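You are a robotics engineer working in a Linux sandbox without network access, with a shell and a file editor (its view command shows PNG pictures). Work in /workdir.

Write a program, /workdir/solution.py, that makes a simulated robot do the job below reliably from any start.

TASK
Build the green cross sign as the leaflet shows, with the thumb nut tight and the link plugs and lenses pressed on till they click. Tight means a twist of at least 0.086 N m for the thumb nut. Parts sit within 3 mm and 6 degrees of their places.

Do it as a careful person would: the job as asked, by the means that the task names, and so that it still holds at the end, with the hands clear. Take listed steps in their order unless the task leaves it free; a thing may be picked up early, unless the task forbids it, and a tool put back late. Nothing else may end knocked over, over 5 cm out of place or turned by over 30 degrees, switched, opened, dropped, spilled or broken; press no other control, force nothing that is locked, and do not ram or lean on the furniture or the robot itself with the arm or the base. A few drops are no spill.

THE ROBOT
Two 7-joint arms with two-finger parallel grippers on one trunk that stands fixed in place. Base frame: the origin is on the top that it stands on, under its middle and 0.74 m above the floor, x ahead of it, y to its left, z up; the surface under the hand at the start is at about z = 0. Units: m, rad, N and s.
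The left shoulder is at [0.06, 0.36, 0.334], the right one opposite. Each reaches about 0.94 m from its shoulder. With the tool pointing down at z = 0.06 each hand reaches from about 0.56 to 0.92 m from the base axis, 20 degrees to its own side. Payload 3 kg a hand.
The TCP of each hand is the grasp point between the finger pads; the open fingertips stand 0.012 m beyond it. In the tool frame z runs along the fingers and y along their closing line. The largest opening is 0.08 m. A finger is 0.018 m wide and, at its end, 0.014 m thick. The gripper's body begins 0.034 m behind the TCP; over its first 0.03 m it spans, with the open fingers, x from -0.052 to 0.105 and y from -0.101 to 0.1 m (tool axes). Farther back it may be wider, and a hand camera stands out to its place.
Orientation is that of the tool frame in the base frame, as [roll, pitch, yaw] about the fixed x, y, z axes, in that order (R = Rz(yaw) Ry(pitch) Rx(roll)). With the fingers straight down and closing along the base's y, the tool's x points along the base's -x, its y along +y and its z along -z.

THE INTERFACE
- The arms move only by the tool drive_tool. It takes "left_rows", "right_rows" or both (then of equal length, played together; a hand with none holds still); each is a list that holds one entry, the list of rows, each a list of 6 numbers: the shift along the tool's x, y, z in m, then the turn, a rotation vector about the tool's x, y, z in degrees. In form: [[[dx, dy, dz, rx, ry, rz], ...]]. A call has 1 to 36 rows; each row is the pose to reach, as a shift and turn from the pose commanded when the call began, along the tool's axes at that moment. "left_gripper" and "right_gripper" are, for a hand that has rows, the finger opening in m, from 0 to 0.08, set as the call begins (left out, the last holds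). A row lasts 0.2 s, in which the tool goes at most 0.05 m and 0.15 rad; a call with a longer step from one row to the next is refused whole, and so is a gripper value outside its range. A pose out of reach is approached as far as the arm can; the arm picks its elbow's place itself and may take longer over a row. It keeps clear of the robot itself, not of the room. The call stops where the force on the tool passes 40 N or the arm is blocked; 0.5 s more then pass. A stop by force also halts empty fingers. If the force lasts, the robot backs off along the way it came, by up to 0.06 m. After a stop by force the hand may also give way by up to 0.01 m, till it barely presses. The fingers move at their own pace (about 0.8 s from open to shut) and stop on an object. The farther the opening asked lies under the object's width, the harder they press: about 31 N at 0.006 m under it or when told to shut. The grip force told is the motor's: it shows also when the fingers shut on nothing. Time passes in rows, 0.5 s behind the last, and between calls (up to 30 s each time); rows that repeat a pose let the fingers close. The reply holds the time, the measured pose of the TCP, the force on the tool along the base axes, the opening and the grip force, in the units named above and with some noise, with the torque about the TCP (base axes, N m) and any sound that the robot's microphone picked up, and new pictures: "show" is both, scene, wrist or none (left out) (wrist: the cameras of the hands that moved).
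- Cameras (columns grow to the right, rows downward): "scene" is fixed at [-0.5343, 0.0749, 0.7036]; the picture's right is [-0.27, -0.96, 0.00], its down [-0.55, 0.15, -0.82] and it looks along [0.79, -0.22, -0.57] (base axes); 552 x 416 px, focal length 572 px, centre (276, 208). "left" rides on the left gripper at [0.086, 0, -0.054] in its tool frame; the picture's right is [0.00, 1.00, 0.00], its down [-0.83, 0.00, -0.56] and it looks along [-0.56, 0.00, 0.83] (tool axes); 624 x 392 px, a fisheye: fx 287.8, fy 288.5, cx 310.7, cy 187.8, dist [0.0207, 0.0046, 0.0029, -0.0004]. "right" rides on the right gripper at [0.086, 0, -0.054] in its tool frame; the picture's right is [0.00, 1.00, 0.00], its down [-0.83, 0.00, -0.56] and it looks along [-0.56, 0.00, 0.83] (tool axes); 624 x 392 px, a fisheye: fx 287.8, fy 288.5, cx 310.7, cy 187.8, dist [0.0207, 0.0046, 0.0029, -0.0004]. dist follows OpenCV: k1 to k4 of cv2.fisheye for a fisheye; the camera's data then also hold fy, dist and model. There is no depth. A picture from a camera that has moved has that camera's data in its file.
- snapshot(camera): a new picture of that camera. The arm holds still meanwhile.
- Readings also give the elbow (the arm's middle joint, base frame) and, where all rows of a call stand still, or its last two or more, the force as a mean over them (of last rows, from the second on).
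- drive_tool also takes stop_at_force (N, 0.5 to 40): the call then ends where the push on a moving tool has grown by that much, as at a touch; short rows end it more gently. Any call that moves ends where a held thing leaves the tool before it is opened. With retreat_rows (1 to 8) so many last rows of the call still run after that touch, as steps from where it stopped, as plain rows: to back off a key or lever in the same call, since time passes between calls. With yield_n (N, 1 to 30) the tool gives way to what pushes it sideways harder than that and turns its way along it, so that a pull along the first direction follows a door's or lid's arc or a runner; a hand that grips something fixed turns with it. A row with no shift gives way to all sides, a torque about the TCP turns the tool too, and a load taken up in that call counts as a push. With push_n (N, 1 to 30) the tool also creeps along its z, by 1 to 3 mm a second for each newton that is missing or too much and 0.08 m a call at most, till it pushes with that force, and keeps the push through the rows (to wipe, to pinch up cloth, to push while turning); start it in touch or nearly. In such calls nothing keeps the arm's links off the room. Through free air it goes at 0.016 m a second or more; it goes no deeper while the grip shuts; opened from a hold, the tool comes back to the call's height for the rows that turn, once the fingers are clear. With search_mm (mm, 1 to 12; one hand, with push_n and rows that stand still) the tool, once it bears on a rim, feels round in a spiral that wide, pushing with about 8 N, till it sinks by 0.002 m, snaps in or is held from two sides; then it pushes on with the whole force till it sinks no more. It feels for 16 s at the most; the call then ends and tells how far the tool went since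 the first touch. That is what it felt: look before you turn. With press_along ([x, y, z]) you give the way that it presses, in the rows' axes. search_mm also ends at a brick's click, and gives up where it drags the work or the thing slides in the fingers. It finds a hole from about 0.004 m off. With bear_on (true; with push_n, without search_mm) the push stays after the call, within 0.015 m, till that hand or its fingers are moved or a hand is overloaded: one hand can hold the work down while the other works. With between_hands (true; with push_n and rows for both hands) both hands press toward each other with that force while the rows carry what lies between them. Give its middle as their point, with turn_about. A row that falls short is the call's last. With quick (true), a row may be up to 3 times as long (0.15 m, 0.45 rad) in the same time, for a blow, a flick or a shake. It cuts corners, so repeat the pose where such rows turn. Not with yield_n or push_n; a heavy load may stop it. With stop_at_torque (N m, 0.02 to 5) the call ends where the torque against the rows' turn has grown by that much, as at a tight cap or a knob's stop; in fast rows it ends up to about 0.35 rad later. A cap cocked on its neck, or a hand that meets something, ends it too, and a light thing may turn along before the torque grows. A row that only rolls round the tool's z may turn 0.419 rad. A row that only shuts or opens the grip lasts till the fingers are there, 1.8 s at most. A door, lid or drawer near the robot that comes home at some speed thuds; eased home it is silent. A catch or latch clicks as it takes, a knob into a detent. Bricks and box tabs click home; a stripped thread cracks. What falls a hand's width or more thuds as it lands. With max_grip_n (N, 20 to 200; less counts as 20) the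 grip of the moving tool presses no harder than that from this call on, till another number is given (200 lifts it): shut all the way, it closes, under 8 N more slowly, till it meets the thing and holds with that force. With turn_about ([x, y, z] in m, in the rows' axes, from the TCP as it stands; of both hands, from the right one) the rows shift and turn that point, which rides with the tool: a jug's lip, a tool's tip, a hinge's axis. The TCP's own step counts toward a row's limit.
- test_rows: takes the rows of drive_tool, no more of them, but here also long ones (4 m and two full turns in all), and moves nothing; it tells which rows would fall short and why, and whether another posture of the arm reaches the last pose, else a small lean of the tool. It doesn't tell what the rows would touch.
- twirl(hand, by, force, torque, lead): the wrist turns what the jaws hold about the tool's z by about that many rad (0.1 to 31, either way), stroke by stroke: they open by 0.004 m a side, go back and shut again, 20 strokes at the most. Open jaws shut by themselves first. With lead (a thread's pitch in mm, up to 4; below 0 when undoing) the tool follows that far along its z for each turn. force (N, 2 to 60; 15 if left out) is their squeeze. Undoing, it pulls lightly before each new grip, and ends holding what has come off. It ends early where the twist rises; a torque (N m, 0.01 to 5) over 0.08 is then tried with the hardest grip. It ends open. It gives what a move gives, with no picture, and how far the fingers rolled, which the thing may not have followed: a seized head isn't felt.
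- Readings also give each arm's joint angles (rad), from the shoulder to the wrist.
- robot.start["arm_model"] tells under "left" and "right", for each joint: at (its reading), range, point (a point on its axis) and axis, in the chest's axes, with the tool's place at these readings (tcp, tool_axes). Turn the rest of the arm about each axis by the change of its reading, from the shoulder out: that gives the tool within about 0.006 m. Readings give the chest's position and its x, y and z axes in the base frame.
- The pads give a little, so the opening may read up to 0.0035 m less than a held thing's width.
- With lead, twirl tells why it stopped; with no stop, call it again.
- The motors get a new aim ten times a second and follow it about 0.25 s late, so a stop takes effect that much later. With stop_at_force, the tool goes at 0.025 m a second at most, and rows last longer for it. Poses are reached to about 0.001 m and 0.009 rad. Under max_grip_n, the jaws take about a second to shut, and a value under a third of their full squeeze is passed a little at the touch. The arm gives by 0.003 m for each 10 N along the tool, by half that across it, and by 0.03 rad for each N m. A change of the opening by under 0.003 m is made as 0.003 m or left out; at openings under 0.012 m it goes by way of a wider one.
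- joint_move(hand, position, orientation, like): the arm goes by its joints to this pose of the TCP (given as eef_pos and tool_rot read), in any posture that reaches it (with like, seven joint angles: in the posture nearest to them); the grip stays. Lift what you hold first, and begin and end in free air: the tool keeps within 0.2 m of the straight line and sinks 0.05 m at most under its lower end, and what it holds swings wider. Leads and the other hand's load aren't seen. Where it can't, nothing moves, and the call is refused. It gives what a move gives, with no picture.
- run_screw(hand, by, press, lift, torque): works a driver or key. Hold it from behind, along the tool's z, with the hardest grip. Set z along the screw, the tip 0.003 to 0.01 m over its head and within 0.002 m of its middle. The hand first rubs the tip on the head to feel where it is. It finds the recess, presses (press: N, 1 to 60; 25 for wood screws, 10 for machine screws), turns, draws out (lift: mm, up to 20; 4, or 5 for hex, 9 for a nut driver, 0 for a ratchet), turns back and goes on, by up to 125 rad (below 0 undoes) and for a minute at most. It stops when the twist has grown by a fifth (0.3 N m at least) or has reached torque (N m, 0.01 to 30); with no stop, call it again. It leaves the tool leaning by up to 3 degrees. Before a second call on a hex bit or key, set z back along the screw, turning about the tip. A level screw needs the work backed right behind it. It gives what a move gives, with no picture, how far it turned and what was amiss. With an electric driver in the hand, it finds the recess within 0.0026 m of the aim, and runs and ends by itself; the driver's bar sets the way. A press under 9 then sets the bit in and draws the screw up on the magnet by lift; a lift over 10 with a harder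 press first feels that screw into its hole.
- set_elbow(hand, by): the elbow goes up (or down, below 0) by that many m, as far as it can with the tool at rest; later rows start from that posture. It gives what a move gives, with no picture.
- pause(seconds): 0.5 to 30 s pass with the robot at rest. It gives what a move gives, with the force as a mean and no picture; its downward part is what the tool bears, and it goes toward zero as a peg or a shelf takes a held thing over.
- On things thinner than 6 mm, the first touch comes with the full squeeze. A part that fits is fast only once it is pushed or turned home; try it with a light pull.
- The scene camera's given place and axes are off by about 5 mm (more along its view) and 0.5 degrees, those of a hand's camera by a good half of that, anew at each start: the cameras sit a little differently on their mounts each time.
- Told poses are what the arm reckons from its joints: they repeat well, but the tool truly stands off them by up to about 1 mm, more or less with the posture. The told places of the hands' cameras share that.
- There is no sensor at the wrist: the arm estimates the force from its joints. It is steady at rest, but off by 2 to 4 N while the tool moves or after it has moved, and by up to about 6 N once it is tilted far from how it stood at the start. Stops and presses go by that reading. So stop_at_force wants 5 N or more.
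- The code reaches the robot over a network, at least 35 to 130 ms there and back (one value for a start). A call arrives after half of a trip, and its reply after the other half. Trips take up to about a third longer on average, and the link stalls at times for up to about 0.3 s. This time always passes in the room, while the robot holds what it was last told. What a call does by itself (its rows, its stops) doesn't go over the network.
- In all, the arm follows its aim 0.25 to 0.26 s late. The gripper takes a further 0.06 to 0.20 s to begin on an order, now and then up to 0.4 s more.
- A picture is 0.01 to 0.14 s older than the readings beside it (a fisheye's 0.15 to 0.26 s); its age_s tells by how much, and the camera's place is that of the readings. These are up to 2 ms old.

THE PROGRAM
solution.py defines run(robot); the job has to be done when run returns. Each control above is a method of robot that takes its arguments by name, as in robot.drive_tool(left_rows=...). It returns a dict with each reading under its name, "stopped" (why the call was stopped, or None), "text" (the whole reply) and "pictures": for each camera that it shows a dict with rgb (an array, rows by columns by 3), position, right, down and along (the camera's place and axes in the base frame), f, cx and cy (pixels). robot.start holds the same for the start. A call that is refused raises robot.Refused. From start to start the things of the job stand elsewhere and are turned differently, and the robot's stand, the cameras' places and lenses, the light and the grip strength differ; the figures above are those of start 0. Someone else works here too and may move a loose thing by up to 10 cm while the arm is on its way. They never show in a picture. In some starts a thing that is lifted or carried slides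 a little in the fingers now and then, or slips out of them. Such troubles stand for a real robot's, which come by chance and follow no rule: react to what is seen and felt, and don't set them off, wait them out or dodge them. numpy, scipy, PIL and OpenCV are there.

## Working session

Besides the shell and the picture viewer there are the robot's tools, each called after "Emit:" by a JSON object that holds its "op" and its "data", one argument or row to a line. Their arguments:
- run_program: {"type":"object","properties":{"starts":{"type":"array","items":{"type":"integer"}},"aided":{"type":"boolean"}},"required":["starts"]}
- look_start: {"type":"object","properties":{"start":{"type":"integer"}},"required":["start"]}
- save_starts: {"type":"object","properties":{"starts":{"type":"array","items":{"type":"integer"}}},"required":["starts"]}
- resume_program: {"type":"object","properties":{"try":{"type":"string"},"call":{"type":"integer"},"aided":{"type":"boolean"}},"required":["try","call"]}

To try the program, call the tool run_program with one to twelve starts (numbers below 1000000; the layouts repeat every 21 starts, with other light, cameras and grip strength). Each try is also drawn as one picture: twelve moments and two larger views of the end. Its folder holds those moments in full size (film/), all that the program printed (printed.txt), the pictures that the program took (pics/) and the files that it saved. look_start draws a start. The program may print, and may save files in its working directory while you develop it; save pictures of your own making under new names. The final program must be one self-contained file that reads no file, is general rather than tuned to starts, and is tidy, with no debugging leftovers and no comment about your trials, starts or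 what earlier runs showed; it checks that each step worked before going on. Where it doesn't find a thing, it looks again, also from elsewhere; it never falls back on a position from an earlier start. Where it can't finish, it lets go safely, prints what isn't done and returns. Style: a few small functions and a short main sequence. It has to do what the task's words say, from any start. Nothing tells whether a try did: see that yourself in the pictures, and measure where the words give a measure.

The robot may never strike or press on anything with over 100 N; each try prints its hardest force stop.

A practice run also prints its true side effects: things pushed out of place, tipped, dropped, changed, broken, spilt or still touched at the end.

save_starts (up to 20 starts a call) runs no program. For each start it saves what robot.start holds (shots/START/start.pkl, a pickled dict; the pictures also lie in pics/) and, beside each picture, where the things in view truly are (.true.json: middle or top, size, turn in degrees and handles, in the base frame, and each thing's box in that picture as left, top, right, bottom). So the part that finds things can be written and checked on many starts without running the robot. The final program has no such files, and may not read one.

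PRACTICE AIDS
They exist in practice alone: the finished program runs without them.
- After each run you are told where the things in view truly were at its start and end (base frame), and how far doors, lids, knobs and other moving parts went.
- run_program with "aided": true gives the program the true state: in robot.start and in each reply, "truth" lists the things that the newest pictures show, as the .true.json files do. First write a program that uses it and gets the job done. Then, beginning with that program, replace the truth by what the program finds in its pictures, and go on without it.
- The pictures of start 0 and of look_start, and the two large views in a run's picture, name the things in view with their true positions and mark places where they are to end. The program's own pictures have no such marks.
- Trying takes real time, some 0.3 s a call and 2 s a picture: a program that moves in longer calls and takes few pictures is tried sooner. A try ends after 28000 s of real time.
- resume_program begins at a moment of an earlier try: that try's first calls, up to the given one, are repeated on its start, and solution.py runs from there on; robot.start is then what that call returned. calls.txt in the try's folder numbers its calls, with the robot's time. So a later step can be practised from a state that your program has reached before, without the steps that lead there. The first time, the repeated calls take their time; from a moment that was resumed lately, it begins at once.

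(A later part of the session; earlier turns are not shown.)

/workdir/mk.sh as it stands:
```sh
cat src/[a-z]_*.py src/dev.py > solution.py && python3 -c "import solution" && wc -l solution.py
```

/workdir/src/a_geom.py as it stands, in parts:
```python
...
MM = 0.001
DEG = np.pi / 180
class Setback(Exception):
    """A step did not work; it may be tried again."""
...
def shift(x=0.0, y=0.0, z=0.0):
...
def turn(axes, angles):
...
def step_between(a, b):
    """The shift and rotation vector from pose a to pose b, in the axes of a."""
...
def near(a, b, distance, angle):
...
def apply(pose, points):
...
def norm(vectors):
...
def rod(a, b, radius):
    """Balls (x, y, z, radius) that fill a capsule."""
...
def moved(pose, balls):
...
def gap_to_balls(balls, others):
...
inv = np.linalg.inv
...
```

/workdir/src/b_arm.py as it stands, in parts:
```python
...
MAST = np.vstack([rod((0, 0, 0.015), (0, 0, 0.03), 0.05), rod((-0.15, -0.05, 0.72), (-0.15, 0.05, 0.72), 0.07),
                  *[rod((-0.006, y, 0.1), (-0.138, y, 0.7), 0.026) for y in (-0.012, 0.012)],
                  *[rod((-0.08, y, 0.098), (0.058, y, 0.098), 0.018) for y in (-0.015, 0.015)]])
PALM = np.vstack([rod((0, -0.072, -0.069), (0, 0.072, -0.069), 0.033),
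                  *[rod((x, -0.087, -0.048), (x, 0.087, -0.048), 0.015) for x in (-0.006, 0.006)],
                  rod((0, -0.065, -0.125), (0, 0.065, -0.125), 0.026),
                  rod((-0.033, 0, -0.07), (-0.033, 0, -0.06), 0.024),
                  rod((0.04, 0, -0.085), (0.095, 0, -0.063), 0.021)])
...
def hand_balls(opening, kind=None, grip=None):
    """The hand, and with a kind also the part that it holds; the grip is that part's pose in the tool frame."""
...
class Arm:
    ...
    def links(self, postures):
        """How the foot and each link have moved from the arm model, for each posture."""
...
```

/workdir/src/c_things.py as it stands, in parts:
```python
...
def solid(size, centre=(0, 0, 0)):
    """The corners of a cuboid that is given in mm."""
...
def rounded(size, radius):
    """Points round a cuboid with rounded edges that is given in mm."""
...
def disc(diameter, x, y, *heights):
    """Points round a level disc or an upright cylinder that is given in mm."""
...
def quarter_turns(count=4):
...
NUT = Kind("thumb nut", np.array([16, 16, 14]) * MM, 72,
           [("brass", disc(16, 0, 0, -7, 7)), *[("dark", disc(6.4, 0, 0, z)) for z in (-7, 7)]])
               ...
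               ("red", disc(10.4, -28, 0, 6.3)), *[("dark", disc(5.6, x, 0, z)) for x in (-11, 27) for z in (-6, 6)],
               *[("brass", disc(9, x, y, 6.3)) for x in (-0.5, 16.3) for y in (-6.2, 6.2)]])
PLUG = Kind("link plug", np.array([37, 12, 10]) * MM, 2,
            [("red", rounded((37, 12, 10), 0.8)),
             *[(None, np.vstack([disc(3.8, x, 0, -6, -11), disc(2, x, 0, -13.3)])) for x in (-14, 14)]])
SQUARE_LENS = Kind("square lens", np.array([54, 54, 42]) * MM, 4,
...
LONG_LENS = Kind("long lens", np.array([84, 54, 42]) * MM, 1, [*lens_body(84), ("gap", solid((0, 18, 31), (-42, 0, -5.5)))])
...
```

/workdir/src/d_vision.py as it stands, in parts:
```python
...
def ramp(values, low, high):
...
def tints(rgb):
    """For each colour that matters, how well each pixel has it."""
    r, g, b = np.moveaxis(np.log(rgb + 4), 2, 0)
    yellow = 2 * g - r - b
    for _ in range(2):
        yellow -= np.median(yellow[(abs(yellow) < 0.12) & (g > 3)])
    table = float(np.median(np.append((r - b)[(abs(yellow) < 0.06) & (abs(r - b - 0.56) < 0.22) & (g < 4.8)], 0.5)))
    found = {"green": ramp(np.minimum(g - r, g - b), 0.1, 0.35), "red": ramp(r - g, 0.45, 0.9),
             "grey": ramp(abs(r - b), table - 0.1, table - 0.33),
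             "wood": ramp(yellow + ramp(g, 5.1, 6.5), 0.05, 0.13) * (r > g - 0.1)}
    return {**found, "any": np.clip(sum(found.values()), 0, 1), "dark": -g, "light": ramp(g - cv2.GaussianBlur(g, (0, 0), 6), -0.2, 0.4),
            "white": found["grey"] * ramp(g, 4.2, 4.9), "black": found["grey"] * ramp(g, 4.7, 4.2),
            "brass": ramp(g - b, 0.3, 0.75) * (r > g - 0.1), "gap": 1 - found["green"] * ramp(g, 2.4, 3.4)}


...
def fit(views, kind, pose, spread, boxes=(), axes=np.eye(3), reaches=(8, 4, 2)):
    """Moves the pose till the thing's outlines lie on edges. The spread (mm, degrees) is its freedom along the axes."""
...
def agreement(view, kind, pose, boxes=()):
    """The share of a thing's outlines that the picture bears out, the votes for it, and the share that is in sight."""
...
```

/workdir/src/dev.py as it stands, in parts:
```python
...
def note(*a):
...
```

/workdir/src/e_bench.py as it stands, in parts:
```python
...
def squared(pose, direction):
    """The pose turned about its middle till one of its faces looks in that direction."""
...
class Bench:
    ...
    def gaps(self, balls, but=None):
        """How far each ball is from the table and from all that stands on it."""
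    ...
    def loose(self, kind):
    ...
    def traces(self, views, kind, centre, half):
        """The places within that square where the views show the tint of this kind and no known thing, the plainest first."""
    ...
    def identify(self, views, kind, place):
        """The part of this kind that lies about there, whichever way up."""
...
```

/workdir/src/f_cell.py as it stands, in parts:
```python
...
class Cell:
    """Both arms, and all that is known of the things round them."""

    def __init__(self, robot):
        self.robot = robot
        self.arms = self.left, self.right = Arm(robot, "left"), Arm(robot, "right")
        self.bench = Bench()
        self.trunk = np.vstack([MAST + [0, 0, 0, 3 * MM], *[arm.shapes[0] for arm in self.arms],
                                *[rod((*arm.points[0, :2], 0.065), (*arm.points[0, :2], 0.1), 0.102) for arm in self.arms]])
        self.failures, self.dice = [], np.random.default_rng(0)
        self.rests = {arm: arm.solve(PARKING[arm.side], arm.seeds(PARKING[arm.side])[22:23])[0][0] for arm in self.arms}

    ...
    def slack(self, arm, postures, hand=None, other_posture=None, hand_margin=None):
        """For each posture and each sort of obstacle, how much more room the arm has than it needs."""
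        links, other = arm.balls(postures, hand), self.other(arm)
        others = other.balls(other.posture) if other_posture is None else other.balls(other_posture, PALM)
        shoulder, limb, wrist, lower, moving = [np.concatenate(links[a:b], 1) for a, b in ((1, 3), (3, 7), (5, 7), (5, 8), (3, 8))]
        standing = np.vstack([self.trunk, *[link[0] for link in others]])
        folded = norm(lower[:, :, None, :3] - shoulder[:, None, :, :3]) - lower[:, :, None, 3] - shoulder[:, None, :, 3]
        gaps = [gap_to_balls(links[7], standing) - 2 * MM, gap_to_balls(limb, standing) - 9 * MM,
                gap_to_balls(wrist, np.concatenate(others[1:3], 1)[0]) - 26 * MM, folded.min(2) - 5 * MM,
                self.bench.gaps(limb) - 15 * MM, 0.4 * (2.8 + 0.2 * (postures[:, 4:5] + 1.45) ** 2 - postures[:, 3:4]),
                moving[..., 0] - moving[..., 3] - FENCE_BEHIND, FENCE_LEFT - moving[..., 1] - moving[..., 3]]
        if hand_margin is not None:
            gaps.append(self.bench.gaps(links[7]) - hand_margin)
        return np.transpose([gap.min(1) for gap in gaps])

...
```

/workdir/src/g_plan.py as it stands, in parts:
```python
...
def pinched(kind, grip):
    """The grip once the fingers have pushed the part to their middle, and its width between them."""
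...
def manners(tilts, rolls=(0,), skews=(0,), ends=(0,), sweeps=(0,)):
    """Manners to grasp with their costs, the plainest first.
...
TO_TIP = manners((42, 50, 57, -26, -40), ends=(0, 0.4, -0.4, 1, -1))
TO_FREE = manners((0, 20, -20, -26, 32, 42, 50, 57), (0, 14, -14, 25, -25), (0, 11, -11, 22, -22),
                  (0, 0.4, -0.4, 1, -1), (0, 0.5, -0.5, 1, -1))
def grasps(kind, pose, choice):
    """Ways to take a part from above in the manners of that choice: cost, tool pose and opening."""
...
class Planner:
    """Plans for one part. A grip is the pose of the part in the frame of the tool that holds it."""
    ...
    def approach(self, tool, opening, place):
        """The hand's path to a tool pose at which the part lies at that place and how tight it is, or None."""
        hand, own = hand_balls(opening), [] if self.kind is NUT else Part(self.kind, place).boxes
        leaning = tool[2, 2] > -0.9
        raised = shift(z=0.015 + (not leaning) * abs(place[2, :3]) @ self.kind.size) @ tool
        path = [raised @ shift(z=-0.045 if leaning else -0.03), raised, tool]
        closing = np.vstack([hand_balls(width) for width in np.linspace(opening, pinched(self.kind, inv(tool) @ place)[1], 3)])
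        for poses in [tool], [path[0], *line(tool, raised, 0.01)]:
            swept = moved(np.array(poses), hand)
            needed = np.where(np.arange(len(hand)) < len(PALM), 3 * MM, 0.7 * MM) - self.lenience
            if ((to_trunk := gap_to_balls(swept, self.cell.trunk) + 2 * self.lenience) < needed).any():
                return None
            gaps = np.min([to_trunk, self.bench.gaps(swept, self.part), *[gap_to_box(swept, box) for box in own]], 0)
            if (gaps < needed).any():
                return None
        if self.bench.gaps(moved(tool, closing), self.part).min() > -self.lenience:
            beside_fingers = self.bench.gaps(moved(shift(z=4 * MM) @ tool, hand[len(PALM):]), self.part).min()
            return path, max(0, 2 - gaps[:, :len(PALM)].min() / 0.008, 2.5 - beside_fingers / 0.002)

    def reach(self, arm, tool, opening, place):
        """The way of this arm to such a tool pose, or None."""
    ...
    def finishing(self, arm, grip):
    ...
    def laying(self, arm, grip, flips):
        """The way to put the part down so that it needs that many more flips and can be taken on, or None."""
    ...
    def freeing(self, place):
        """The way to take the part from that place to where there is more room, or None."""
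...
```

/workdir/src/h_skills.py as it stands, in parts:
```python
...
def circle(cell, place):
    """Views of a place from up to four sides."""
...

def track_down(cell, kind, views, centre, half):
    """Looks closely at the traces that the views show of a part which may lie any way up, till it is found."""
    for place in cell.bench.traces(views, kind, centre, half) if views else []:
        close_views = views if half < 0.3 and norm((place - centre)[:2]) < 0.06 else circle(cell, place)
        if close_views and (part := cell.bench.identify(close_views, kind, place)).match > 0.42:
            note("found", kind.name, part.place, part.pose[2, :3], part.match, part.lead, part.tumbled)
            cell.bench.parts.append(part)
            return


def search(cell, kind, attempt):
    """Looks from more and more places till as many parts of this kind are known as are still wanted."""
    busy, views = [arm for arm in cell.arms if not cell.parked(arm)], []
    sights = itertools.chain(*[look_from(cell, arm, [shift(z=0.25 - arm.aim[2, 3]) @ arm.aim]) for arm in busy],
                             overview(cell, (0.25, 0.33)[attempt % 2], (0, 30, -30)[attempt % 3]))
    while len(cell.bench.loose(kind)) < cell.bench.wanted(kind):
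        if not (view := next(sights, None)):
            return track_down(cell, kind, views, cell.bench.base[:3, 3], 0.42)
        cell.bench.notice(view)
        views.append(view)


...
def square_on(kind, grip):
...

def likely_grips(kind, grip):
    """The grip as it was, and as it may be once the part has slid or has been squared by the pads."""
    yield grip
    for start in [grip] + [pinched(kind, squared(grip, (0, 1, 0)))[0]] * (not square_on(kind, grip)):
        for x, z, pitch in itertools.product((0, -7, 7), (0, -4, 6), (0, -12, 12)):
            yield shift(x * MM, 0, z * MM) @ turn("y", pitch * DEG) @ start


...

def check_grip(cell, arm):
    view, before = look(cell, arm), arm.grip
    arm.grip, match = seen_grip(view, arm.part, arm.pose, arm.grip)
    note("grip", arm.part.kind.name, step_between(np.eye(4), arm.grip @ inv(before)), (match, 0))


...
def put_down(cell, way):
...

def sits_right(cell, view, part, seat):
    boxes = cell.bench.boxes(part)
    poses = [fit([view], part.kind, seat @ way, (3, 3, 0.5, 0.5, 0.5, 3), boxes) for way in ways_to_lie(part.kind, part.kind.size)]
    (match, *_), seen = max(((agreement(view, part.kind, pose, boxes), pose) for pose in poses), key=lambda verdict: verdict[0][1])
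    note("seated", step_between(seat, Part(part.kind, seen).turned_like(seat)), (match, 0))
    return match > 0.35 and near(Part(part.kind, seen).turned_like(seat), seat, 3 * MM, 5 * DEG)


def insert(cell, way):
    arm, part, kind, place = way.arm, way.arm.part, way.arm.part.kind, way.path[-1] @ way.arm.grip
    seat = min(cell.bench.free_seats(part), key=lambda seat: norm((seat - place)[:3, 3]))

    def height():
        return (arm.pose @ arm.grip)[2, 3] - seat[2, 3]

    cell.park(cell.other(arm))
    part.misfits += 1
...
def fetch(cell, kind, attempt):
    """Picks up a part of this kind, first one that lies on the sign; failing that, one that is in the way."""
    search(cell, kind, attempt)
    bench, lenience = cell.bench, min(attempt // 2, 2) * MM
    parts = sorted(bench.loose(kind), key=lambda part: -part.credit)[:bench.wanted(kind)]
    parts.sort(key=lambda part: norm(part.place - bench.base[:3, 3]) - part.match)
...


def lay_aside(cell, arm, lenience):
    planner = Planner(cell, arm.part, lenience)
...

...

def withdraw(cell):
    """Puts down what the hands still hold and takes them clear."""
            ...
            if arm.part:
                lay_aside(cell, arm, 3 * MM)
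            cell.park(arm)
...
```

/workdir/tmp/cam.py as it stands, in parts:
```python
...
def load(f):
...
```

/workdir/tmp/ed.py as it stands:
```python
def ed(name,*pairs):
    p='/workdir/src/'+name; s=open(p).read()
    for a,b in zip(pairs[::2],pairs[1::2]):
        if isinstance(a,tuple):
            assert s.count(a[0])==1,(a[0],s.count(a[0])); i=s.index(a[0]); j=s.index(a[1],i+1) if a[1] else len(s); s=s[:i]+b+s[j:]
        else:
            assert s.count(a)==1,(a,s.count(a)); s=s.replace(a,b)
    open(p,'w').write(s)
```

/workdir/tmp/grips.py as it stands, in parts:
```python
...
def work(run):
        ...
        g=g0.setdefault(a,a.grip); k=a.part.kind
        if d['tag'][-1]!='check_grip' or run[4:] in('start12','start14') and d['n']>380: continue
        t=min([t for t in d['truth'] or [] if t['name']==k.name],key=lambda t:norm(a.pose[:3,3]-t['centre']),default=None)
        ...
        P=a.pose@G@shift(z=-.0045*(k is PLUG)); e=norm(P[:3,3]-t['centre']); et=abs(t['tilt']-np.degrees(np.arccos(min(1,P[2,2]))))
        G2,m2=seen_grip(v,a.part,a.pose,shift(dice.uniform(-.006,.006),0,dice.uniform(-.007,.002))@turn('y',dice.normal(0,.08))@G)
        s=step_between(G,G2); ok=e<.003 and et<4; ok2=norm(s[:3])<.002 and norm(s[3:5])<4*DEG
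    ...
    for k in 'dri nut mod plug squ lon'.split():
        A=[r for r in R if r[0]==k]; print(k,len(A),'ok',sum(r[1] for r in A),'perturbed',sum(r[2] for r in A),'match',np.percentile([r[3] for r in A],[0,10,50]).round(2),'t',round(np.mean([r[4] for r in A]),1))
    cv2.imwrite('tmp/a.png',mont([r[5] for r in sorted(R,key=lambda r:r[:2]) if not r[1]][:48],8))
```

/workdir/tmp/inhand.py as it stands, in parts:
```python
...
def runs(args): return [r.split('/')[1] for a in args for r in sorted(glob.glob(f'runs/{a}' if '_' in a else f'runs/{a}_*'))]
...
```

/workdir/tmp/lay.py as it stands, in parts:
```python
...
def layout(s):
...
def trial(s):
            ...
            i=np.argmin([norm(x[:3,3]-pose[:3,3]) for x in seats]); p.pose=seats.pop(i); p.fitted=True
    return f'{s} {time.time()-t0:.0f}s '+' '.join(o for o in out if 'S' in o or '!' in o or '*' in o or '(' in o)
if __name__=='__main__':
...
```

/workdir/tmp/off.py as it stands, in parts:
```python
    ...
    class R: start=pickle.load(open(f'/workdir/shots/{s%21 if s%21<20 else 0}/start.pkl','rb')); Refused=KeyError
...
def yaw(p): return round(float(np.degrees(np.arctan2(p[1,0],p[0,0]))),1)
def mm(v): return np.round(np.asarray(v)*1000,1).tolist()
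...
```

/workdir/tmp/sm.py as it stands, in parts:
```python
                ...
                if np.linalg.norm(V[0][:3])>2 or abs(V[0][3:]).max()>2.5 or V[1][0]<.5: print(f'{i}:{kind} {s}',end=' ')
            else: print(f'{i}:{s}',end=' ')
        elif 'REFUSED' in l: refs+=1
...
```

View /workdir/tmp/a.png

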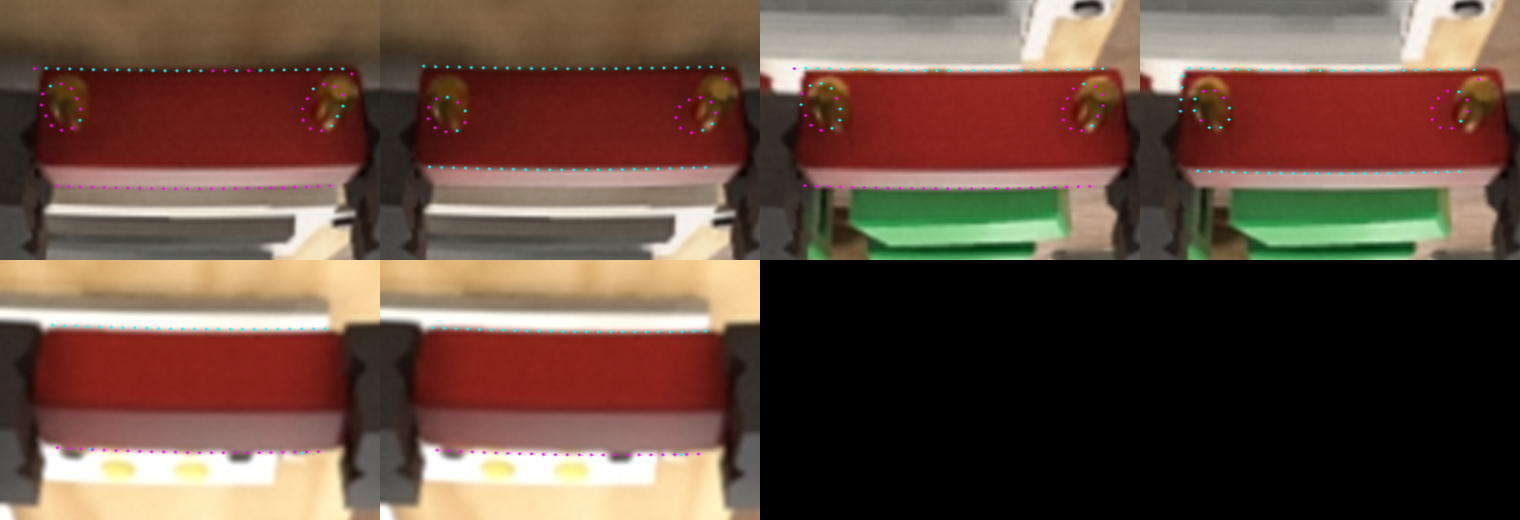

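```bash
cd /workdir && cat tmp/score.py; grep -n "def runs" -A3 tmp/inhand.py; (time OMP_NUM_THREADS=1 python3 tmp/grips.py 021_start18 021_start12 021_start17 021_start6 016_start21 016_start22) 2>&1 | tail -10
```

```text
from off import *
def work(run):
    D=final(pics(run)); c=cell_for(int(run.split('start')[1])); rows=[]
    for d in D:
        v=restore(c,d); b=c.bench
        if v.arm.part: continue
        T=true_parts(d); b.parts=[p for p in b.parts if p.fitted]
        for k in KIT:
            if not b.wanted(k): continue
            F=b.spot(v,k,k.size)
            for t in [t for t in T if t.kind is k]:
                f=min(F,key=lambda f:norm(f.place-t.place),default=None)
                if f is not None and norm(f.place-t.place)<.015: F.remove(f)
                else: f=None
                if t.foot>.014 or t.tilt not in(0,90): continue
                share=agreement(v,k,t.pose,b.fixtures+[o.boxes[0] for o in T if o is not t])[2]
                e=None if f is None else step_between(t.pose,like(f.pose,t.pose,k))
                rows.append(dict(run=run,n=d['n'],k=short(k),true=1,share=share,dist=norm(t.place-v.eye),match=f and f.match or 0,e=e,at=mm(t.place[:2]),f=f and f.pose,t=t.pose))
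            for f in F: rows.append(dict(run=run,n=d['n'],k=short(k),true=0,match=f.match,at=mm(f.place[:2]),dist=norm(f.place-v.eye),f=f.pose,on=[short(t.kind) for t in T if norm(t.place-f.place)<.05]))
    return rows
if __name__=='__main__':
    from multiprocessing import Pool
    if sys.argv[1:]: R=sum(Pool(2).map(work,sys.argv[1:],1),[]); pickle.dump(R,open('tmp/score.pkl','wb'))
    R=pickle.load(open('tmp/score.pkl','rb')); TH=.44
    for k in 'dri nut mod plug squ lon'.split():
        for lo,hi in (0,.25),(.25,.5),(.5,2):
            A=[r for r in R if r['k']==k and r['true'] and r['share']>.9 and lo<r['dist']<hi]; G=[r for r in A if r['match']>TH]
            Fa=[r for r in R if r['k']==k and not r['true'] and lo<r['dist']<hi and r['match']>TH]
            if A: print(k,hi,f'{len(G)}/{len(A)} match',np.percentile([r['match'] for r in A],[10,50]).round(2),'err',np.percentile([norm(r['e'][:3])*1e3 for r in G] or [0],[50,90,100]).round(1),'deg',np.percentile([norm(r['e'][3:])/DEG for r in G] or [0],[50,90]).round(1),'flipped',sum(norm(r['e'][3:])>.5 for r in G),'false',len(Fa),max([round(r['match'],2) for r in Fa] or [0]))
2:def runs(args): return [r.split('/')[1] for a in args for r in sorted(glob.glob(f'runs/{a}' if '_' in a else f'runs/{a}_*'))]
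3-if __name__=='__main__':
4-  for run in runs(sys.argv[1:]):
5-    c=cell_for(int(run.split('start')[1])); print('==',run); g0={}
dri 17 ok 17 perturbed 14 match [0.64 0.71 0.78] t 0.1
nut 16 ok 16 perturbed 8 match [0.51 0.61 0.86] t 0.0
mod 62 ok 60 perturbed 61 match [0.34 0.53 0.65] t 0.2
plug 160 ok 149 perturbed 54 match [0.16 0.5  0.54] t 0.1
squ 14 ok 14 perturbed 14 match [0.58 0.66 0.82] t 0.0
lon 48 ok 48 perturbed 48 match [0.6  0.69 0.87] t 0.3

real	2m7.360s
user	3m55.915s
sys	0m1.720s
```

```bash
cd /workdir && sed -i 's/like(f.pose,t.pose,k)/f.turned_like(t.pose)/; s/for k in KIT:/for k in PLUG,MODULE,DRIVER:/; s/    for d in D:/    for d in [d for d in D if d["n"]<450]:/' tmp/score.py && OMP_NUM_THREADS=1 python3 tmp/score.py 021_start18 021_start12 021_start17 021_start6 021_start11 021_start14; cd tmp; cat > e.py <<'E'
from ed import ed
ed('d_vision.py','''"red": ramp(r - g, 0.45, 0.9),
''','''"yellow": g - b,
             "red": np.maximum(ramp(r - g, 0.45, 0.9), ramp(np.minimum(-yellow, r - g), 0.06, 0.22) * ramp(g, 3.6, 4.2)),
''')
ed('c_things.py','''*[("brass", disc(9, x, y, 6.3))''','''*[("yellow", disc(9, x, y, 6.3))''',
'''[("red", rounded((37, 12, 10), 0.8)),
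''','''[("red", rounded((37, 12, 10), 0.8)), *[(None, solid((36.6, 11.6, 0), (0, 0, z))) for z in (-4.8, 4.8)],
''')
E
python3 e.py; cd ..; echo; OMP_NUM_THREADS=1 python3 tmp/score.py 021_start18 021_start12 021_start17 021_start6 021_start11 021_start14;  OMP_NUM_THREADS=1 python3 tmp/grips.py 021_start18 021_start12 021_start17 021_start6 016_start21 016_start22
```

```text
dri 0.25 7/8 match [0.48 0.72] err [0.6 1.2 1.2] deg [0.2 0.3] flipped 0 false 6 0.48
dri 0.5 10/12 match [0.07 0.67] err [1.2 1.8 2.1] deg [0.2 0.3] flipped 0 false 12 0.54
dri 2 6/7 match [0.3  0.65] err [1.2 3.2 4.1] deg [0.5 0.9] flipped 0 false 9 0.51
mod 0.25 53/55 match [0.7 0.8] err [0.8 1.2 2. ] deg [0.2 0.5] flipped 0 false 7 0.58
mod 0.5 135/164 match [0.   0.69] err [ 1.  2. 13.] deg [0.3 0.6] flipped 4 false 5 0.58
mod 2 26/32 match [0.  0.6] err [1.9 4.  5.4] deg [  0.3 179.7] flipped 6 false 18 0.7
plug 0.25 95/97 match [0.72 0.79] err [1.  1.8 2.7] deg [0.4 1. ] flipped 3 false 0 0
plug 0.5 133/205 match [0.   0.71] err [ 1.3  2.4 10.4] deg [  0.8 178.2] flipped 26 false 6 0.53
plug 2 29/45 match [0.   0.68] err [1.3 2.7 5.3] deg [  1.6 178.6] flipped 10 false 0 0

dri 0.25 7/8 match [0.48 0.72] err [0.6 1.2 1.2] deg [0.2 0.3] flipped 0 false 6 0.48
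dri 0.5 10/12 match [0.07 0.67] err [1.2 1.8 2.1] deg [0.2 0.3] flipped 0 false 12 0.54
dri 2 6/7 match [0.3  0.65] err [1.2 3.2 4.1] deg [0.5 0.9] flipped 0 false 9 0.51
mod 0.25 53/55 match [0.7 0.8] err [0.8 1.3 2. ] deg [0.2 0.5] flipped 0 false 7 0.58
mod 0.5 134/164 match [0.   0.71] err [0.9 2.  3. ] deg [0.3 0.6] flipped 0 false 8 0.59
mod 2 26/32 match [0.   0.65] err [1.9 4.  5.6] deg [0.2 0.5] flipped 0 false 18 0.7
plug 0.25 96/97 match [0.7  0.78] err [1.1 1.9 2.7] deg [ 0.4 90. ] flipped 15 false 1 0.5
plug 0.5 132/205 match [0.  0.7] err [ 1.5  2.4 11.1] deg [ 1.1 90.1] flipped 48 false 5 0.51
plug 2 30/45 match [0.   0.68] err [1.7 3.2 8.3] deg [ 90.  179.1] flipped 19 false 3 0.55
dri 17 ok 17 perturbed 14 match [0.64 0.71 0.78] t 0.1
nut 16 ok 16 perturbed 8 match [0.51 0.61 0.86] t 0.0
mod 62 ok 59 perturbed 60 match [0.39 0.56 0.67] t 0.1
plug 160 ok 153 perturbed 93 match [0.16 0.68 0.89] t 0.1
squ 14 ok 14 perturbed 14 match [0.58 0.66 0.82] t 0.0
lon 48 ok 48 perturbed 48 match [0.6  0.69 0.87] t 0.3
```

```bash
cd /workdir/tmp; cat > e.py <<'E'
from ed import ed
ed('c_things.py','''[("red", rounded((37, 12, 10), 0.8)), *[(None, solid((36.6, 11.6, 0), (0, 0, z))) for z in (-4.8, 4.8)],
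''','''[("red", rounded((37, 12, 10), 0.8)),
''')
E
python3 e.py; cd ..; sed -i 's/for k in PLUG,MODULE,DRIVER:/for k in PLUG,:/' tmp/score.py; sed -i "s/ or run\[4:\] in('start12','start14') and d\['n'\]>380/ or os.environ.get('K',short(k))!=short(k)/; 1a import os" tmp/grips.py; sed -i "s/A=\[r for r in R if r\[0\]==k\]; print(k,/A=[r for r in R if r[0]==k]; A and print(k,/" tmp/grips.py; OMP_NUM_THREADS=1 python3 tmp/score.py 021_start18 021_start12 021_start17 021_start6 021_start11 021_start14;  K=plug OMP_NUM_THREADS=1 python3 tmp/grips.py 021_start18 021_start12 021_start17 021_start6 016_start21 016_start22
```

```text
plug 0.25 96/97 match [0.69 0.79] err [1.  1.8 2.7] deg [0.4 1.1] flipped 5 false 1 0.48
plug 0.5 134/205 match [0.   0.68] err [ 1.3  2.4 10.4] deg [  0.8 178.4] flipped 25 false 3 0.47
plug 2 30/45 match [0.   0.62] err [1.2 3.1 7.5] deg [  2.2 178.9] flipped 12 false 3 0.55
plug 196 ok 193 perturbed 80 match [0.16 0.68 0.9 ] t 0.0
```

View /workdir/tmp/a.png

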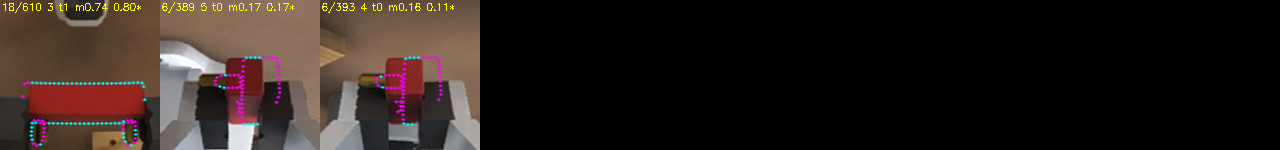

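```bash
cd /workdir && cat > tmp/slides.py <<'E'
from inhand import *
for run in runs(sys.argv[1:]):
    last={}
    for f in sorted(glob.glob(f'runs/{run}/pics*.pkl')):
      for d in load(f):
        s=d['cam']; m,p,g=d['mine']['arms'][s]
        if not p: last.pop(s,None); continue
        T=shift(*d['state'][s+'_eef_pos'])@turn('xyz',d['state'][s+'_tool_rot'])
        t=min([t for t in d['truth'] or [] if t['name']==p['kind']],key=lambda t:norm(T[:3,3]-t['centre']),default=None)
        if not t or norm(T[:3,3]-t['centre'])>.06: continue
        x=apply(inv(T),np.array([t['centre']]))[0]; tilt=t['tilt']-np.degrees(np.arccos(min(1,(T@(last[s][1] if s in last else g))[2,2])))
        if s in last and norm(x-last[s][0])>.0025: print(run[4:],d['n'],p['kind'][-6:],np.round((x-last[s][0])*1e3).astype(int).tolist(),round(tilt),'g',np.round(-T[2,:3],1).tolist()[::2],end=' | ')
        last[s]=x,last[s][1] if s in last else g
E
OMP_NUM_THREADS=1 python3 tmp/slides.py 016 018 021 | sed 's/start//g'
```

```text
21 153 module [5, 0, 7] 19 g [0.4, 0.9] | 22 535 g lens [0, 0, 3] 0 g [0.0, 1.0] | 22 561 g lens [2, -2, 1] 0 g [-0.6, 0.8] | 26 76 mb nut [1, 0, 3] 0 g [0.4, 0.9] | 3 648 g lens [1, 1, 3] 2 g [0.1, 1.0] | 10 50  block [0, 0, 3] 0 g [-0.0, 1.0] | 11 50  block [0, 0, 7] 1 g [0.0, 1.0] | 13 108 module [4, 1, 5] 13 g [0.3, 0.9] | 13 647 g lens [3, -1, 0] 0 g [0.4, 0.9] | 10 59  block [-1, 0, 5] 1 g [0.0, 1.0] | 17 322 k plug [-2, 1, 1] 0 g [0.3, 0.9] | 18 695 g lens [-1, 0, 9] 0 g [0.0, 1.0] | 6 99  block [-2, 0, 1] 3 g [-0.8, 0.5] | 8 198 module [-1, 0, 2] 2 g [0.0, 1.0] | 8 252 module [1, 0, 3] 2 g [0.3, 0.9] | 8 376 k plug [0, -2, 2] -1 g [0.0, 1.0] | 
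```

```bash
cd /workdir/tmp; cat > e.py <<'E'
from ed import ed
ed('h_skills.py',('def likely_grips','def check_grip'),'''def likely_grips(kind, tool, grip):
    """The grip as it was, and as it may be once the part has slid or has been squared by the pads."""
    for start in [grip] + [pinched(kind, squared(grip, (0, 1, 0)))[0]] * (not square_on(kind, grip)):
        for aside, pitch, sag in itertools.product((0, -6, 6), (0, -12, 12), (0, 4, 8, -4)):
            yield shift((aside - sag * tool[2, 0]) * MM, 0, -sag * tool[2, 2] * MM) @ turn("y", pitch * DEG) @ start


def seen_grip(view, part, tool, grip):
    """How the part sits in the hand by the picture, and how well the picture bears that out."""
    kind, best = part.kind, (-np.inf, 0, grip)
    for start in likely_grips(kind, tool, grip):
        spread = (0.6, 0.3, 0.8, 0.1, 2, 0.1) if square_on(kind, start) else (2, 1, 2, 4, 4, 6)
        for end, lead in zip(quarter_turns(2 if kind is LONG_LENS else 1), (0, part.lead + 5)):
            pose = fit([view], kind, tool @ start @ end, spread, axes=tool[:3, :3], reaches=(16, 8, 4, 2))
            (match, votes, _), before = agreement(view, kind, pose), tool @ grip @ end
            surprise = norm(np.r_[(pose - before)[:3, 3] / [MM, MM, 3 * MM], step_between(before, pose)[3:] / (2 * DEG)])
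            seen = inv(tool) @ pose
            seen[1, 3] = start[1, 3]
            best = max(best, (votes - lead - surprise * (1 + 0.025 * abs(votes)), match, seen), key=lambda verdict: verdict[0])
        if best[1] > 0.5 and near(best[2], grip, 1.5 * MM, 3 * DEG):
            break
    return best[2], best[1]


''',
('def sits_right','def insert'),'''def sits_right(cell, view, part, seat):
    """Whether the picture shows the part in its seat, and the right way round."""
    kind, boxes = part.kind, cell.bench.boxes(part)
    poses = [fit([view], kind, seat @ end, (1, 1, 0.3, 0.3, 0.3, 2), boxes, reaches=(4, 2))
             for end in quarter_turns(2 if kind.symmetry == 1 else 1)]
    match, votes, _ = np.transpose([agreement(view, kind, pose, boxes) for pose in poses])
    note("seated", step_between(seat, poses[0]), (match[0], votes.argmax()))
    return votes.argmax() == 0 and match[0] > 0.3 and near(poses[0], seat, 3 * MM, 5 * DEG)


''',
('def track_down','def search'),'''def track_down(cell, kind, views, centre, half):
    """Looks closely at the traces that the views show of a part which may lie any way up, till it is found."""
    bench, found, close_by = cell.bench, [], half < 0.3
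    for place in bench.traces(views, kind, centre, half) + [centre] * close_by if views else []:
        if close_views := views if close_by and norm((place - centre)[:2]) < 0.06 else circle(cell, place):
            found.append(bench.identify(close_views, kind, place))
            if found[-1].match > 0.62:
                break
    if found and (part := max(found, key=lambda part: part.match)).match > 0.42:
        note("found", kind.name, part.place, part.pose[2, :3], part.match, part.lead, part.tumbled)
        bench.parts.append(part)


''',
'''min(attempt // 2, 2) * MM''','''min(attempt / 2, 2) * MM''',
('def lay_aside','def withdraw'),'''def lay_aside(cell, arm):
    for lenience, flips in sorted(itertools.product(range(4), range(3)), key=sum):
        if way := Planner(cell, arm.part, lenience * MM).laying(arm, arm.grip, flips):
            return put_down(cell, way)
    raise Setback(f"there is no place for the {arm.part.kind.name}")


def carry_on(cell, arm, kind):
    """Takes the held part to its seat, or else to the other hand, or else to where it can be taken anew."""
    due = arm.part.kind is kind and arm.part.misfits < 2
    if way := due and Planner(cell, arm.part, MM).finishing(arm, arm.grip):
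        (hand_over if isinstance(way, Pass) else insert)(cell, way)
    else:
        lay_aside(cell, arm)


def fit_one(cell, kind):
    wanted, attempts, setbacks, mishap = cell.bench.wanted(kind), itertools.count(), [], None
    for _ in range(40):
        try:
            if lost := mishap:
                mishap = None
                track_down(cell, lost.kind, circle(cell, lost.place), lost.place, 0.25)
            elif holding := [arm for arm in cell.arms if arm.part]:
                carry_on(cell, holding[0], kind)
            else:
                fetch(cell, kind, next(attempts))
        except (Setback, cell.robot.Refused) as setback:
            note("SETBACK", setback)
            setbacks.append(setback)
            mishap = setback if isinstance(setback, Mishap) else None
        if cell.bench.wanted(kind) < wanted:
            return
        if len(setbacks) > 11:
            raise Setback(setbacks[-1])
    raise Setback(f"the {kind.name} could not be brought to its seat")


''','lay_aside(cell, arm, 3 * MM)','lay_aside(cell, arm)')
ed('f_cell.py','(*arm.points[0, :2], 0.1), 0.102)','(*arm.points[0, :2], 0.13), 0.102)')
ed('g_plan.py','32, 42, 50, 57), (0, 14','32, 42, 50, 55), (0, 14')
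E
python3 e.py; cd ..; sed -i "s/shift(dice.uniform(-.006,.006),0,dice.uniform(-.007,.002))@turn('y',dice.normal(0,.08))@G/shift(*dice.uniform(.002,.008)*a.pose[2,:3]*[1,0,1])@turn('y',dice.normal(0,.03))@G/" tmp/grips.py; OMP_NUM_THREADS=1 python3 tmp/grips.py 021_start18 021_start12 021_start17 021_start6 016_start21 016_start22; cat > tmp/x.py <<'E'
from lay import *
c=layout(10); p=c.bench.loose(NUT)[0]
for L in 0,.5,1,1.5:
    t=time.time(); r=Planner(c,p,L*MM).freeing(p.pose)
    print(L,round(time.time()-t),r and (r.arm.side,r.cost,r.opening,mm(r.path[-1][:3,3]),r.path[-1][:3,2].round(2),mm(norm(r.path[-1][:2,3]-[.06,-.36])),mm(np.min(norm((H:=moved(np.array(r.path),PALM))[...,:2]-[.06,-.36])-H[...,3]))))
E
OMP_NUM_THREADS=1 python3 tmp/x.py
```

```text
dri 17 ok 17 perturbed 17 match [0.64 0.71 0.78] t 0.1
nut 16 ok 16 perturbed 14 match [0.51 0.61 0.86] t 0.0
mod 62 ok 59 perturbed 62 match [0.39 0.56 0.67] t 0.2
plug 196 ok 192 perturbed 184 match [0.16 0.68 0.9 ] t 0.0
squ 14 ok 14 perturbed 14 match [0.58 0.66 0.82] t 0.0
lon 48 ok 47 perturbed 48 match [0.6  0.69 0.87] t 0.4
0 3 None
0.5 3 None
1 3 None
1.5 3 None
```

```bash
cd /workdir; cat > tmp/x.py <<'E'
from lay import *
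c=layout(10); p=c.bench.loose(NUT)[0]; R=[]
for m in manners((50,55,60),(0,),(0,),(0,-.4,-1.6,.4,1,-1),(0,.5,1)):
    for cost,tool,op in grasps(NUT,p.pose,[m]):
        H=moved(tool,hand_balls(op)); t=gap_to_balls(H,c.trunk); b=c.bench.gaps(H,p); n=len(PALM)
        R.append((min(t[:n].min(),t[n:].min(),b[:n].min(),b[n:].min()+.002),m[1:],mm([t[:n].min(),t[n:].min(),b[:n].min(),b[n:].min()]),round(yaw(tool)),mm(H[t[:n].argmin()]),mm(H[b[:n].argmin()])))
for r in sorted(R,key=lambda r:-r[0])[:14]: print(*r[1:])
E
OMP_NUM_THREADS=1 python3 tmp/x.py
```

```text
(55, 0, 0, 1, 1, 0.005) [6.0, 1.6, 1.7, 6.4] -169 [144.7, -263.0, 134.2, 21.0] [222.4, -247.9, 33.4, 24.0]
(55, 0, 0, 1, 1, 0.005) [0.1, 7.0, 0.2, 6.4] -154 [136.9, -264.1, 134.2, 21.0] [208.1, -229.4, 33.4, 24.0]
(50, 0, 0, 1, 1, 0.005) [4.2, -0.5, 5.4, 1.9] 176 [142.3, -263.3, 129.4, 21.0] [222.1, -268.8, 29.4, 24.0]
(55, 0, 0, 0.4, 1, 0.005) [3.6, -1.0, 3.1, 6.4] -169 [141.7, -263.6, 134.2, 21.0] [219.4, -248.5, 33.4, 24.0]
(50, 0, 0, 1, 1, 0.005) [-2.0, 3.9, 4.0, 1.9] -169 [134.7, -264.9, 129.4, 21.0] [213.2, -249.7, 29.4, 24.0]
(55, 0, 0, 1, 0.5, 0.005) [-2.5, 1.6, 3.6, 6.4] -169 [147.5, -277.5, 134.2, 21.0] [217.1, -264.0, 27.6, 24.0]
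(55, 0, 0, 0.4, 1, 0.005) [-2.6, 4.2, 1.6, 6.4] -154 [134.2, -265.5, 134.2, 21.0] [205.4, -230.8, 33.4, 24.0]
(55, 0, 0, 0, 1, 0.005) [2.0, -2.7, 3.6, 6.4] -169 [139.8, -264.0, 134.2, 21.0] [209.4, -250.4, 27.6, 24.0]
(50, 0, 0, 0.4, 1, 0.005) [2.4, -2.7, 5.4, 1.9] 176 [139.3, -263.1, 129.4, 21.0] [219.1, -268.6, 29.4, 24.0]
(60, 0, 0, 0.4, 0, 0.014) [-2.3, 4.3, -2.8, 6.4] -154 [156.3, -287.5, 133.6, 21.0] [211.4, -260.6, 21.2, 24.0]
(60, 0, 0, 0.4, 0, 0.014) [-2.6, 1.9, -2.8, 6.4] -124 [152.0, -282.6, 133.6, 21.0] [186.3, -231.7, 21.2, 24.0]
(60, 0, 0, 1, 0, 0.014) [0.6, 7.0, -2.8, 6.4] -154 [159.0, -286.2, 133.6, 21.0] [214.1, -259.3, 21.2, 24.0]
(60, 0, 0, 1, 0, 0.014) [0.3, 4.6, -2.8, 6.4] -124 [153.7, -280.1, 133.6, 21.0] [188.0, -229.2, 21.2, 24.0]
(60, 0, 0, 1, 0, 0.014) [-1.2, -1.6, -2.8, 6.4] -109 [150.1, -278.3, 133.6, 21.0] [170.0, -220.3, 21.2, 24.0]
```

```bash
cd /workdir/tmp; cat > e.py <<'E'
from ed import ed
ed('g_plan.py','shift(z=0.015 + (not leaning) * abs(place[2, :3]) @ self.kind.size) @ tool','shift(z=0.006 if leaning else 0.015 + abs(place[2, :3]) @ self.kind.size) @ tool','z=-0.045 if leaning','z=-0.055 if leaning')
E
python3 e.py; cd ..; cat > tmp/x.py <<'E'
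from lay import *
c=layout(10); p=c.bench.loose(NUT)[0]
for L in 0,.5,1,1.5,2:
    t=time.time(); r=Planner(c,p,L*MM).freeing(p.pose)
    print(L,round(time.time()-t),r and (r.arm.side,r.cost,r.opening,mm(r.path[-1][:3,3]),r.path[-1][:3,2].round(2),mm(norm(r.path[-1][:2,3]-[.06,-.36])),mm(np.min(norm((H:=moved(np.array(r.path),PALM))[...,:2]-[.06,-.36])-H[...,3]))))
E
OMP_NUM_THREADS=1 python3 tmp/x.py; sed -i "s/            else: print(f'{i}:{s}',end=' ')/            elif l.startswith('laid'): print('L' if float(l.split()[1])<.002 else f'{i}:{s}',end=' ')\n            else: print(f'{i}:{s}',end=' ')/" tmp/sm.py; sh mk.sh
```

```text
0 3 None
0.5 3 None
1 3 None
1.5 3 None
2 4 None
1603 solution.py
```

```bash
cd /workdir; cat > tmp/x.py <<'E'
from lay import *
c=layout(10); p=c.bench.loose(NUT)[0]; P=Planner(c,p,2*MM)
for m in TO_FREE:
    for cost,tool,op in grasps(NUT,p.pose,[m]):
        if m[1]>=50 and (ap:=P.approach(tool,op,p.pose)):
            g=pinched(NUT,inv(tool)@p.pose)[0]
            print(m[1:],round(yaw(tool)),[(bool(P.reach(a,tool,op,p.pose)),bool(P.laying(a,g,0))) for a in c.arms])
        elif m[1:]==(55,0,0,1,1,.005) and abs(yaw(tool)+169)<2:
            r=shift(z=.006)@tool
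            for T in tool,r,r@shift(z=-.055):
                H=moved(T,hand_balls(op)); t=gap_to_balls(H,c.trunk); b=c.bench.gaps(H,p); n=len(PALM); print('   ',mm([t[:n].min(),t[n:].min(),b[:n].min(),b[n:].min()]))
            print(pinched(NUT,inv(tool)@p.pose))
E
OMP_NUM_THREADS=1 python3 tmp/x.py
```

```text
(55, 0, 0, 1, -0.5, 0.005) -109 [(False, True), (False, True)]
(55, 0, 0, 1, 0.5, 0.005) -169 [(False, True), (False, True)]
(50, 0, 0, 0, -1, 0.005) -109 [(False, True), (False, True)]
(55, 0, 0, 0, -1, 0.005) -124 [(False, True), (False, True)]
(55, 0, 0, 0, 1, 0.005) -169 [(False, True), (False, True)]
(50, 0, 0, 0.4, -1, 0.005) -109 [(False, True), (False, True)]
(50, 0, 0, 1, -1, 0.005) -109 [(False, True), (False, True)]
(50, 0, 0, 1, -1, 0.005) -94 [(False, True), (False, True)]
(50, 0, 0, 1, 1, 0.005) -169 [(False, True), (False, True)]
(50, 0, 0, 1, 1, 0.005) 176 [(False, True), (False, True)]
(55, 0, 0, 0.4, -1, 0.005) -124 [(False, True), (False, True)]
(55, 0, 0, 0.4, -1, 0.005) -109 [(False, True), (False, True)]
(55, 0, 0, 0.4, 1, 0.005) -169 [(False, True), (False, True)]
(55, 0, 0, 0.4, 1, 0.005) -154 [(False, True), (False, True)]
(55, 0, 0, 1, 1, 0.005) -169 [(False, True), (False, True)]
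```

```bash
cd /workdir/tmp; cat > e.py <<'E'
from ed import ed
ed('f_cell.py',('        self.trunk = ','        self.failures'),'''        self.trunk = np.vstack([MAST + [0, 0, 0, 3 * MM], *[arm.shapes[0] for arm in self.arms]])
        self.barred = np.vstack([rod((*arm.points[0, :2], 0.05), (*arm.points[0, :2], 0.13), 0.102) for arm in self.arms])
''','''gap_to_balls(limb, standing) - 9 * MM,
''','''gap_to_balls(links[7][:, :len(PALM)], self.barred),
                gap_to_balls(limb, np.vstack([standing, self.barred])) - 9 * MM,
''','''"""Both arms, and all that is known of the things round them."""''','''"""Both arms, and all that is known of the things round them. The robot bars arms and palms from round its feet."""''')
ed('g_plan.py','''            if ((to_trunk := gap_to_balls(swept, self.cell.trunk) + 2 * self.lenience) < needed).any():
                return None
''','''            to_trunk = np.minimum(gap_to_balls(swept, self.cell.trunk), gap_to_balls(swept, self.cell.barred) + ~is_palm)
            if (to_trunk < needed).any():
                return None
''','''            needed = np.where(np.arange(len(hand)) < len(PALM), 3 * MM, 0.7 * MM) - self.lenience
''','','''        for poses in [tool], [path[0]''','''        needed = np.where(is_palm := np.arange(len(hand)) < len(PALM), 3 * MM, 0.7 * MM) - self.lenience
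        for poses in [tool], [path[0]''')
E
python3 e.py; cd ..; cat > tmp/x.py <<'E'
from lay import *
c=layout(10); p=c.bench.loose(NUT)[0]
for L in 0,.5,1:
    t=time.time(); r=Planner(c,p,L*MM).freeing(p.pose)
    print(L,round(time.time()-t),r and (r.arm.side,r.cost,r.opening,mm(r.path[-1][:3,3]),r.path[-1][:3,2].round(2),mm(norm(r.path[-1][:2,3]-[.06,-.36])),mm(np.min(norm((H:=moved(np.array(r.path),PALM))[...,:2]-[.06,-.36])-H[...,3]))))
E
OMP_NUM_THREADS=1 python3 tmp/x.py; sed -i "s/if 'S' in o or '!' in o/if '!' in o/" tmp/lay.py; OMP_NUM_THREADS=1 python3 tmp/lay.py | tr '\n' ';'; sh mk.sh
```

```text
0 4 ('left', np.float64(9.75870486498528), np.float64(0.08), [155.3, -264.2, 20.3], array([-0.82,  0.06, -0.57]), 135.2, 110.2)
0.5 4 ('left', np.float64(10.136970334844968), np.float64(0.08), [174.1, -299.6, 20.3], array([-0.27, -0.77, -0.57]), 129.2, 106.1)
1 4 ('left', np.float64(10.136970334844968), np.float64(0.08), [174.1, -299.6, 20.3], array([-0.27, -0.77, -0.57]), 129.2, 106.1)
0 18s ;1 21s ;2 11s ;3 20s ;4 24s lon:RS9(9s);5 11s ;6 20s ;7 14s ;8 19s ;9 14s ;10 16s ;11 17s ;12 13s ;13 26s lon:RS9(11s);14 53s lin:RS2(9s) lon:RS5(15s) lon:RS11(15s);15 16s ;16 17s ;17 14s ;18 11s ;19 12s ;1605 solution.py
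```

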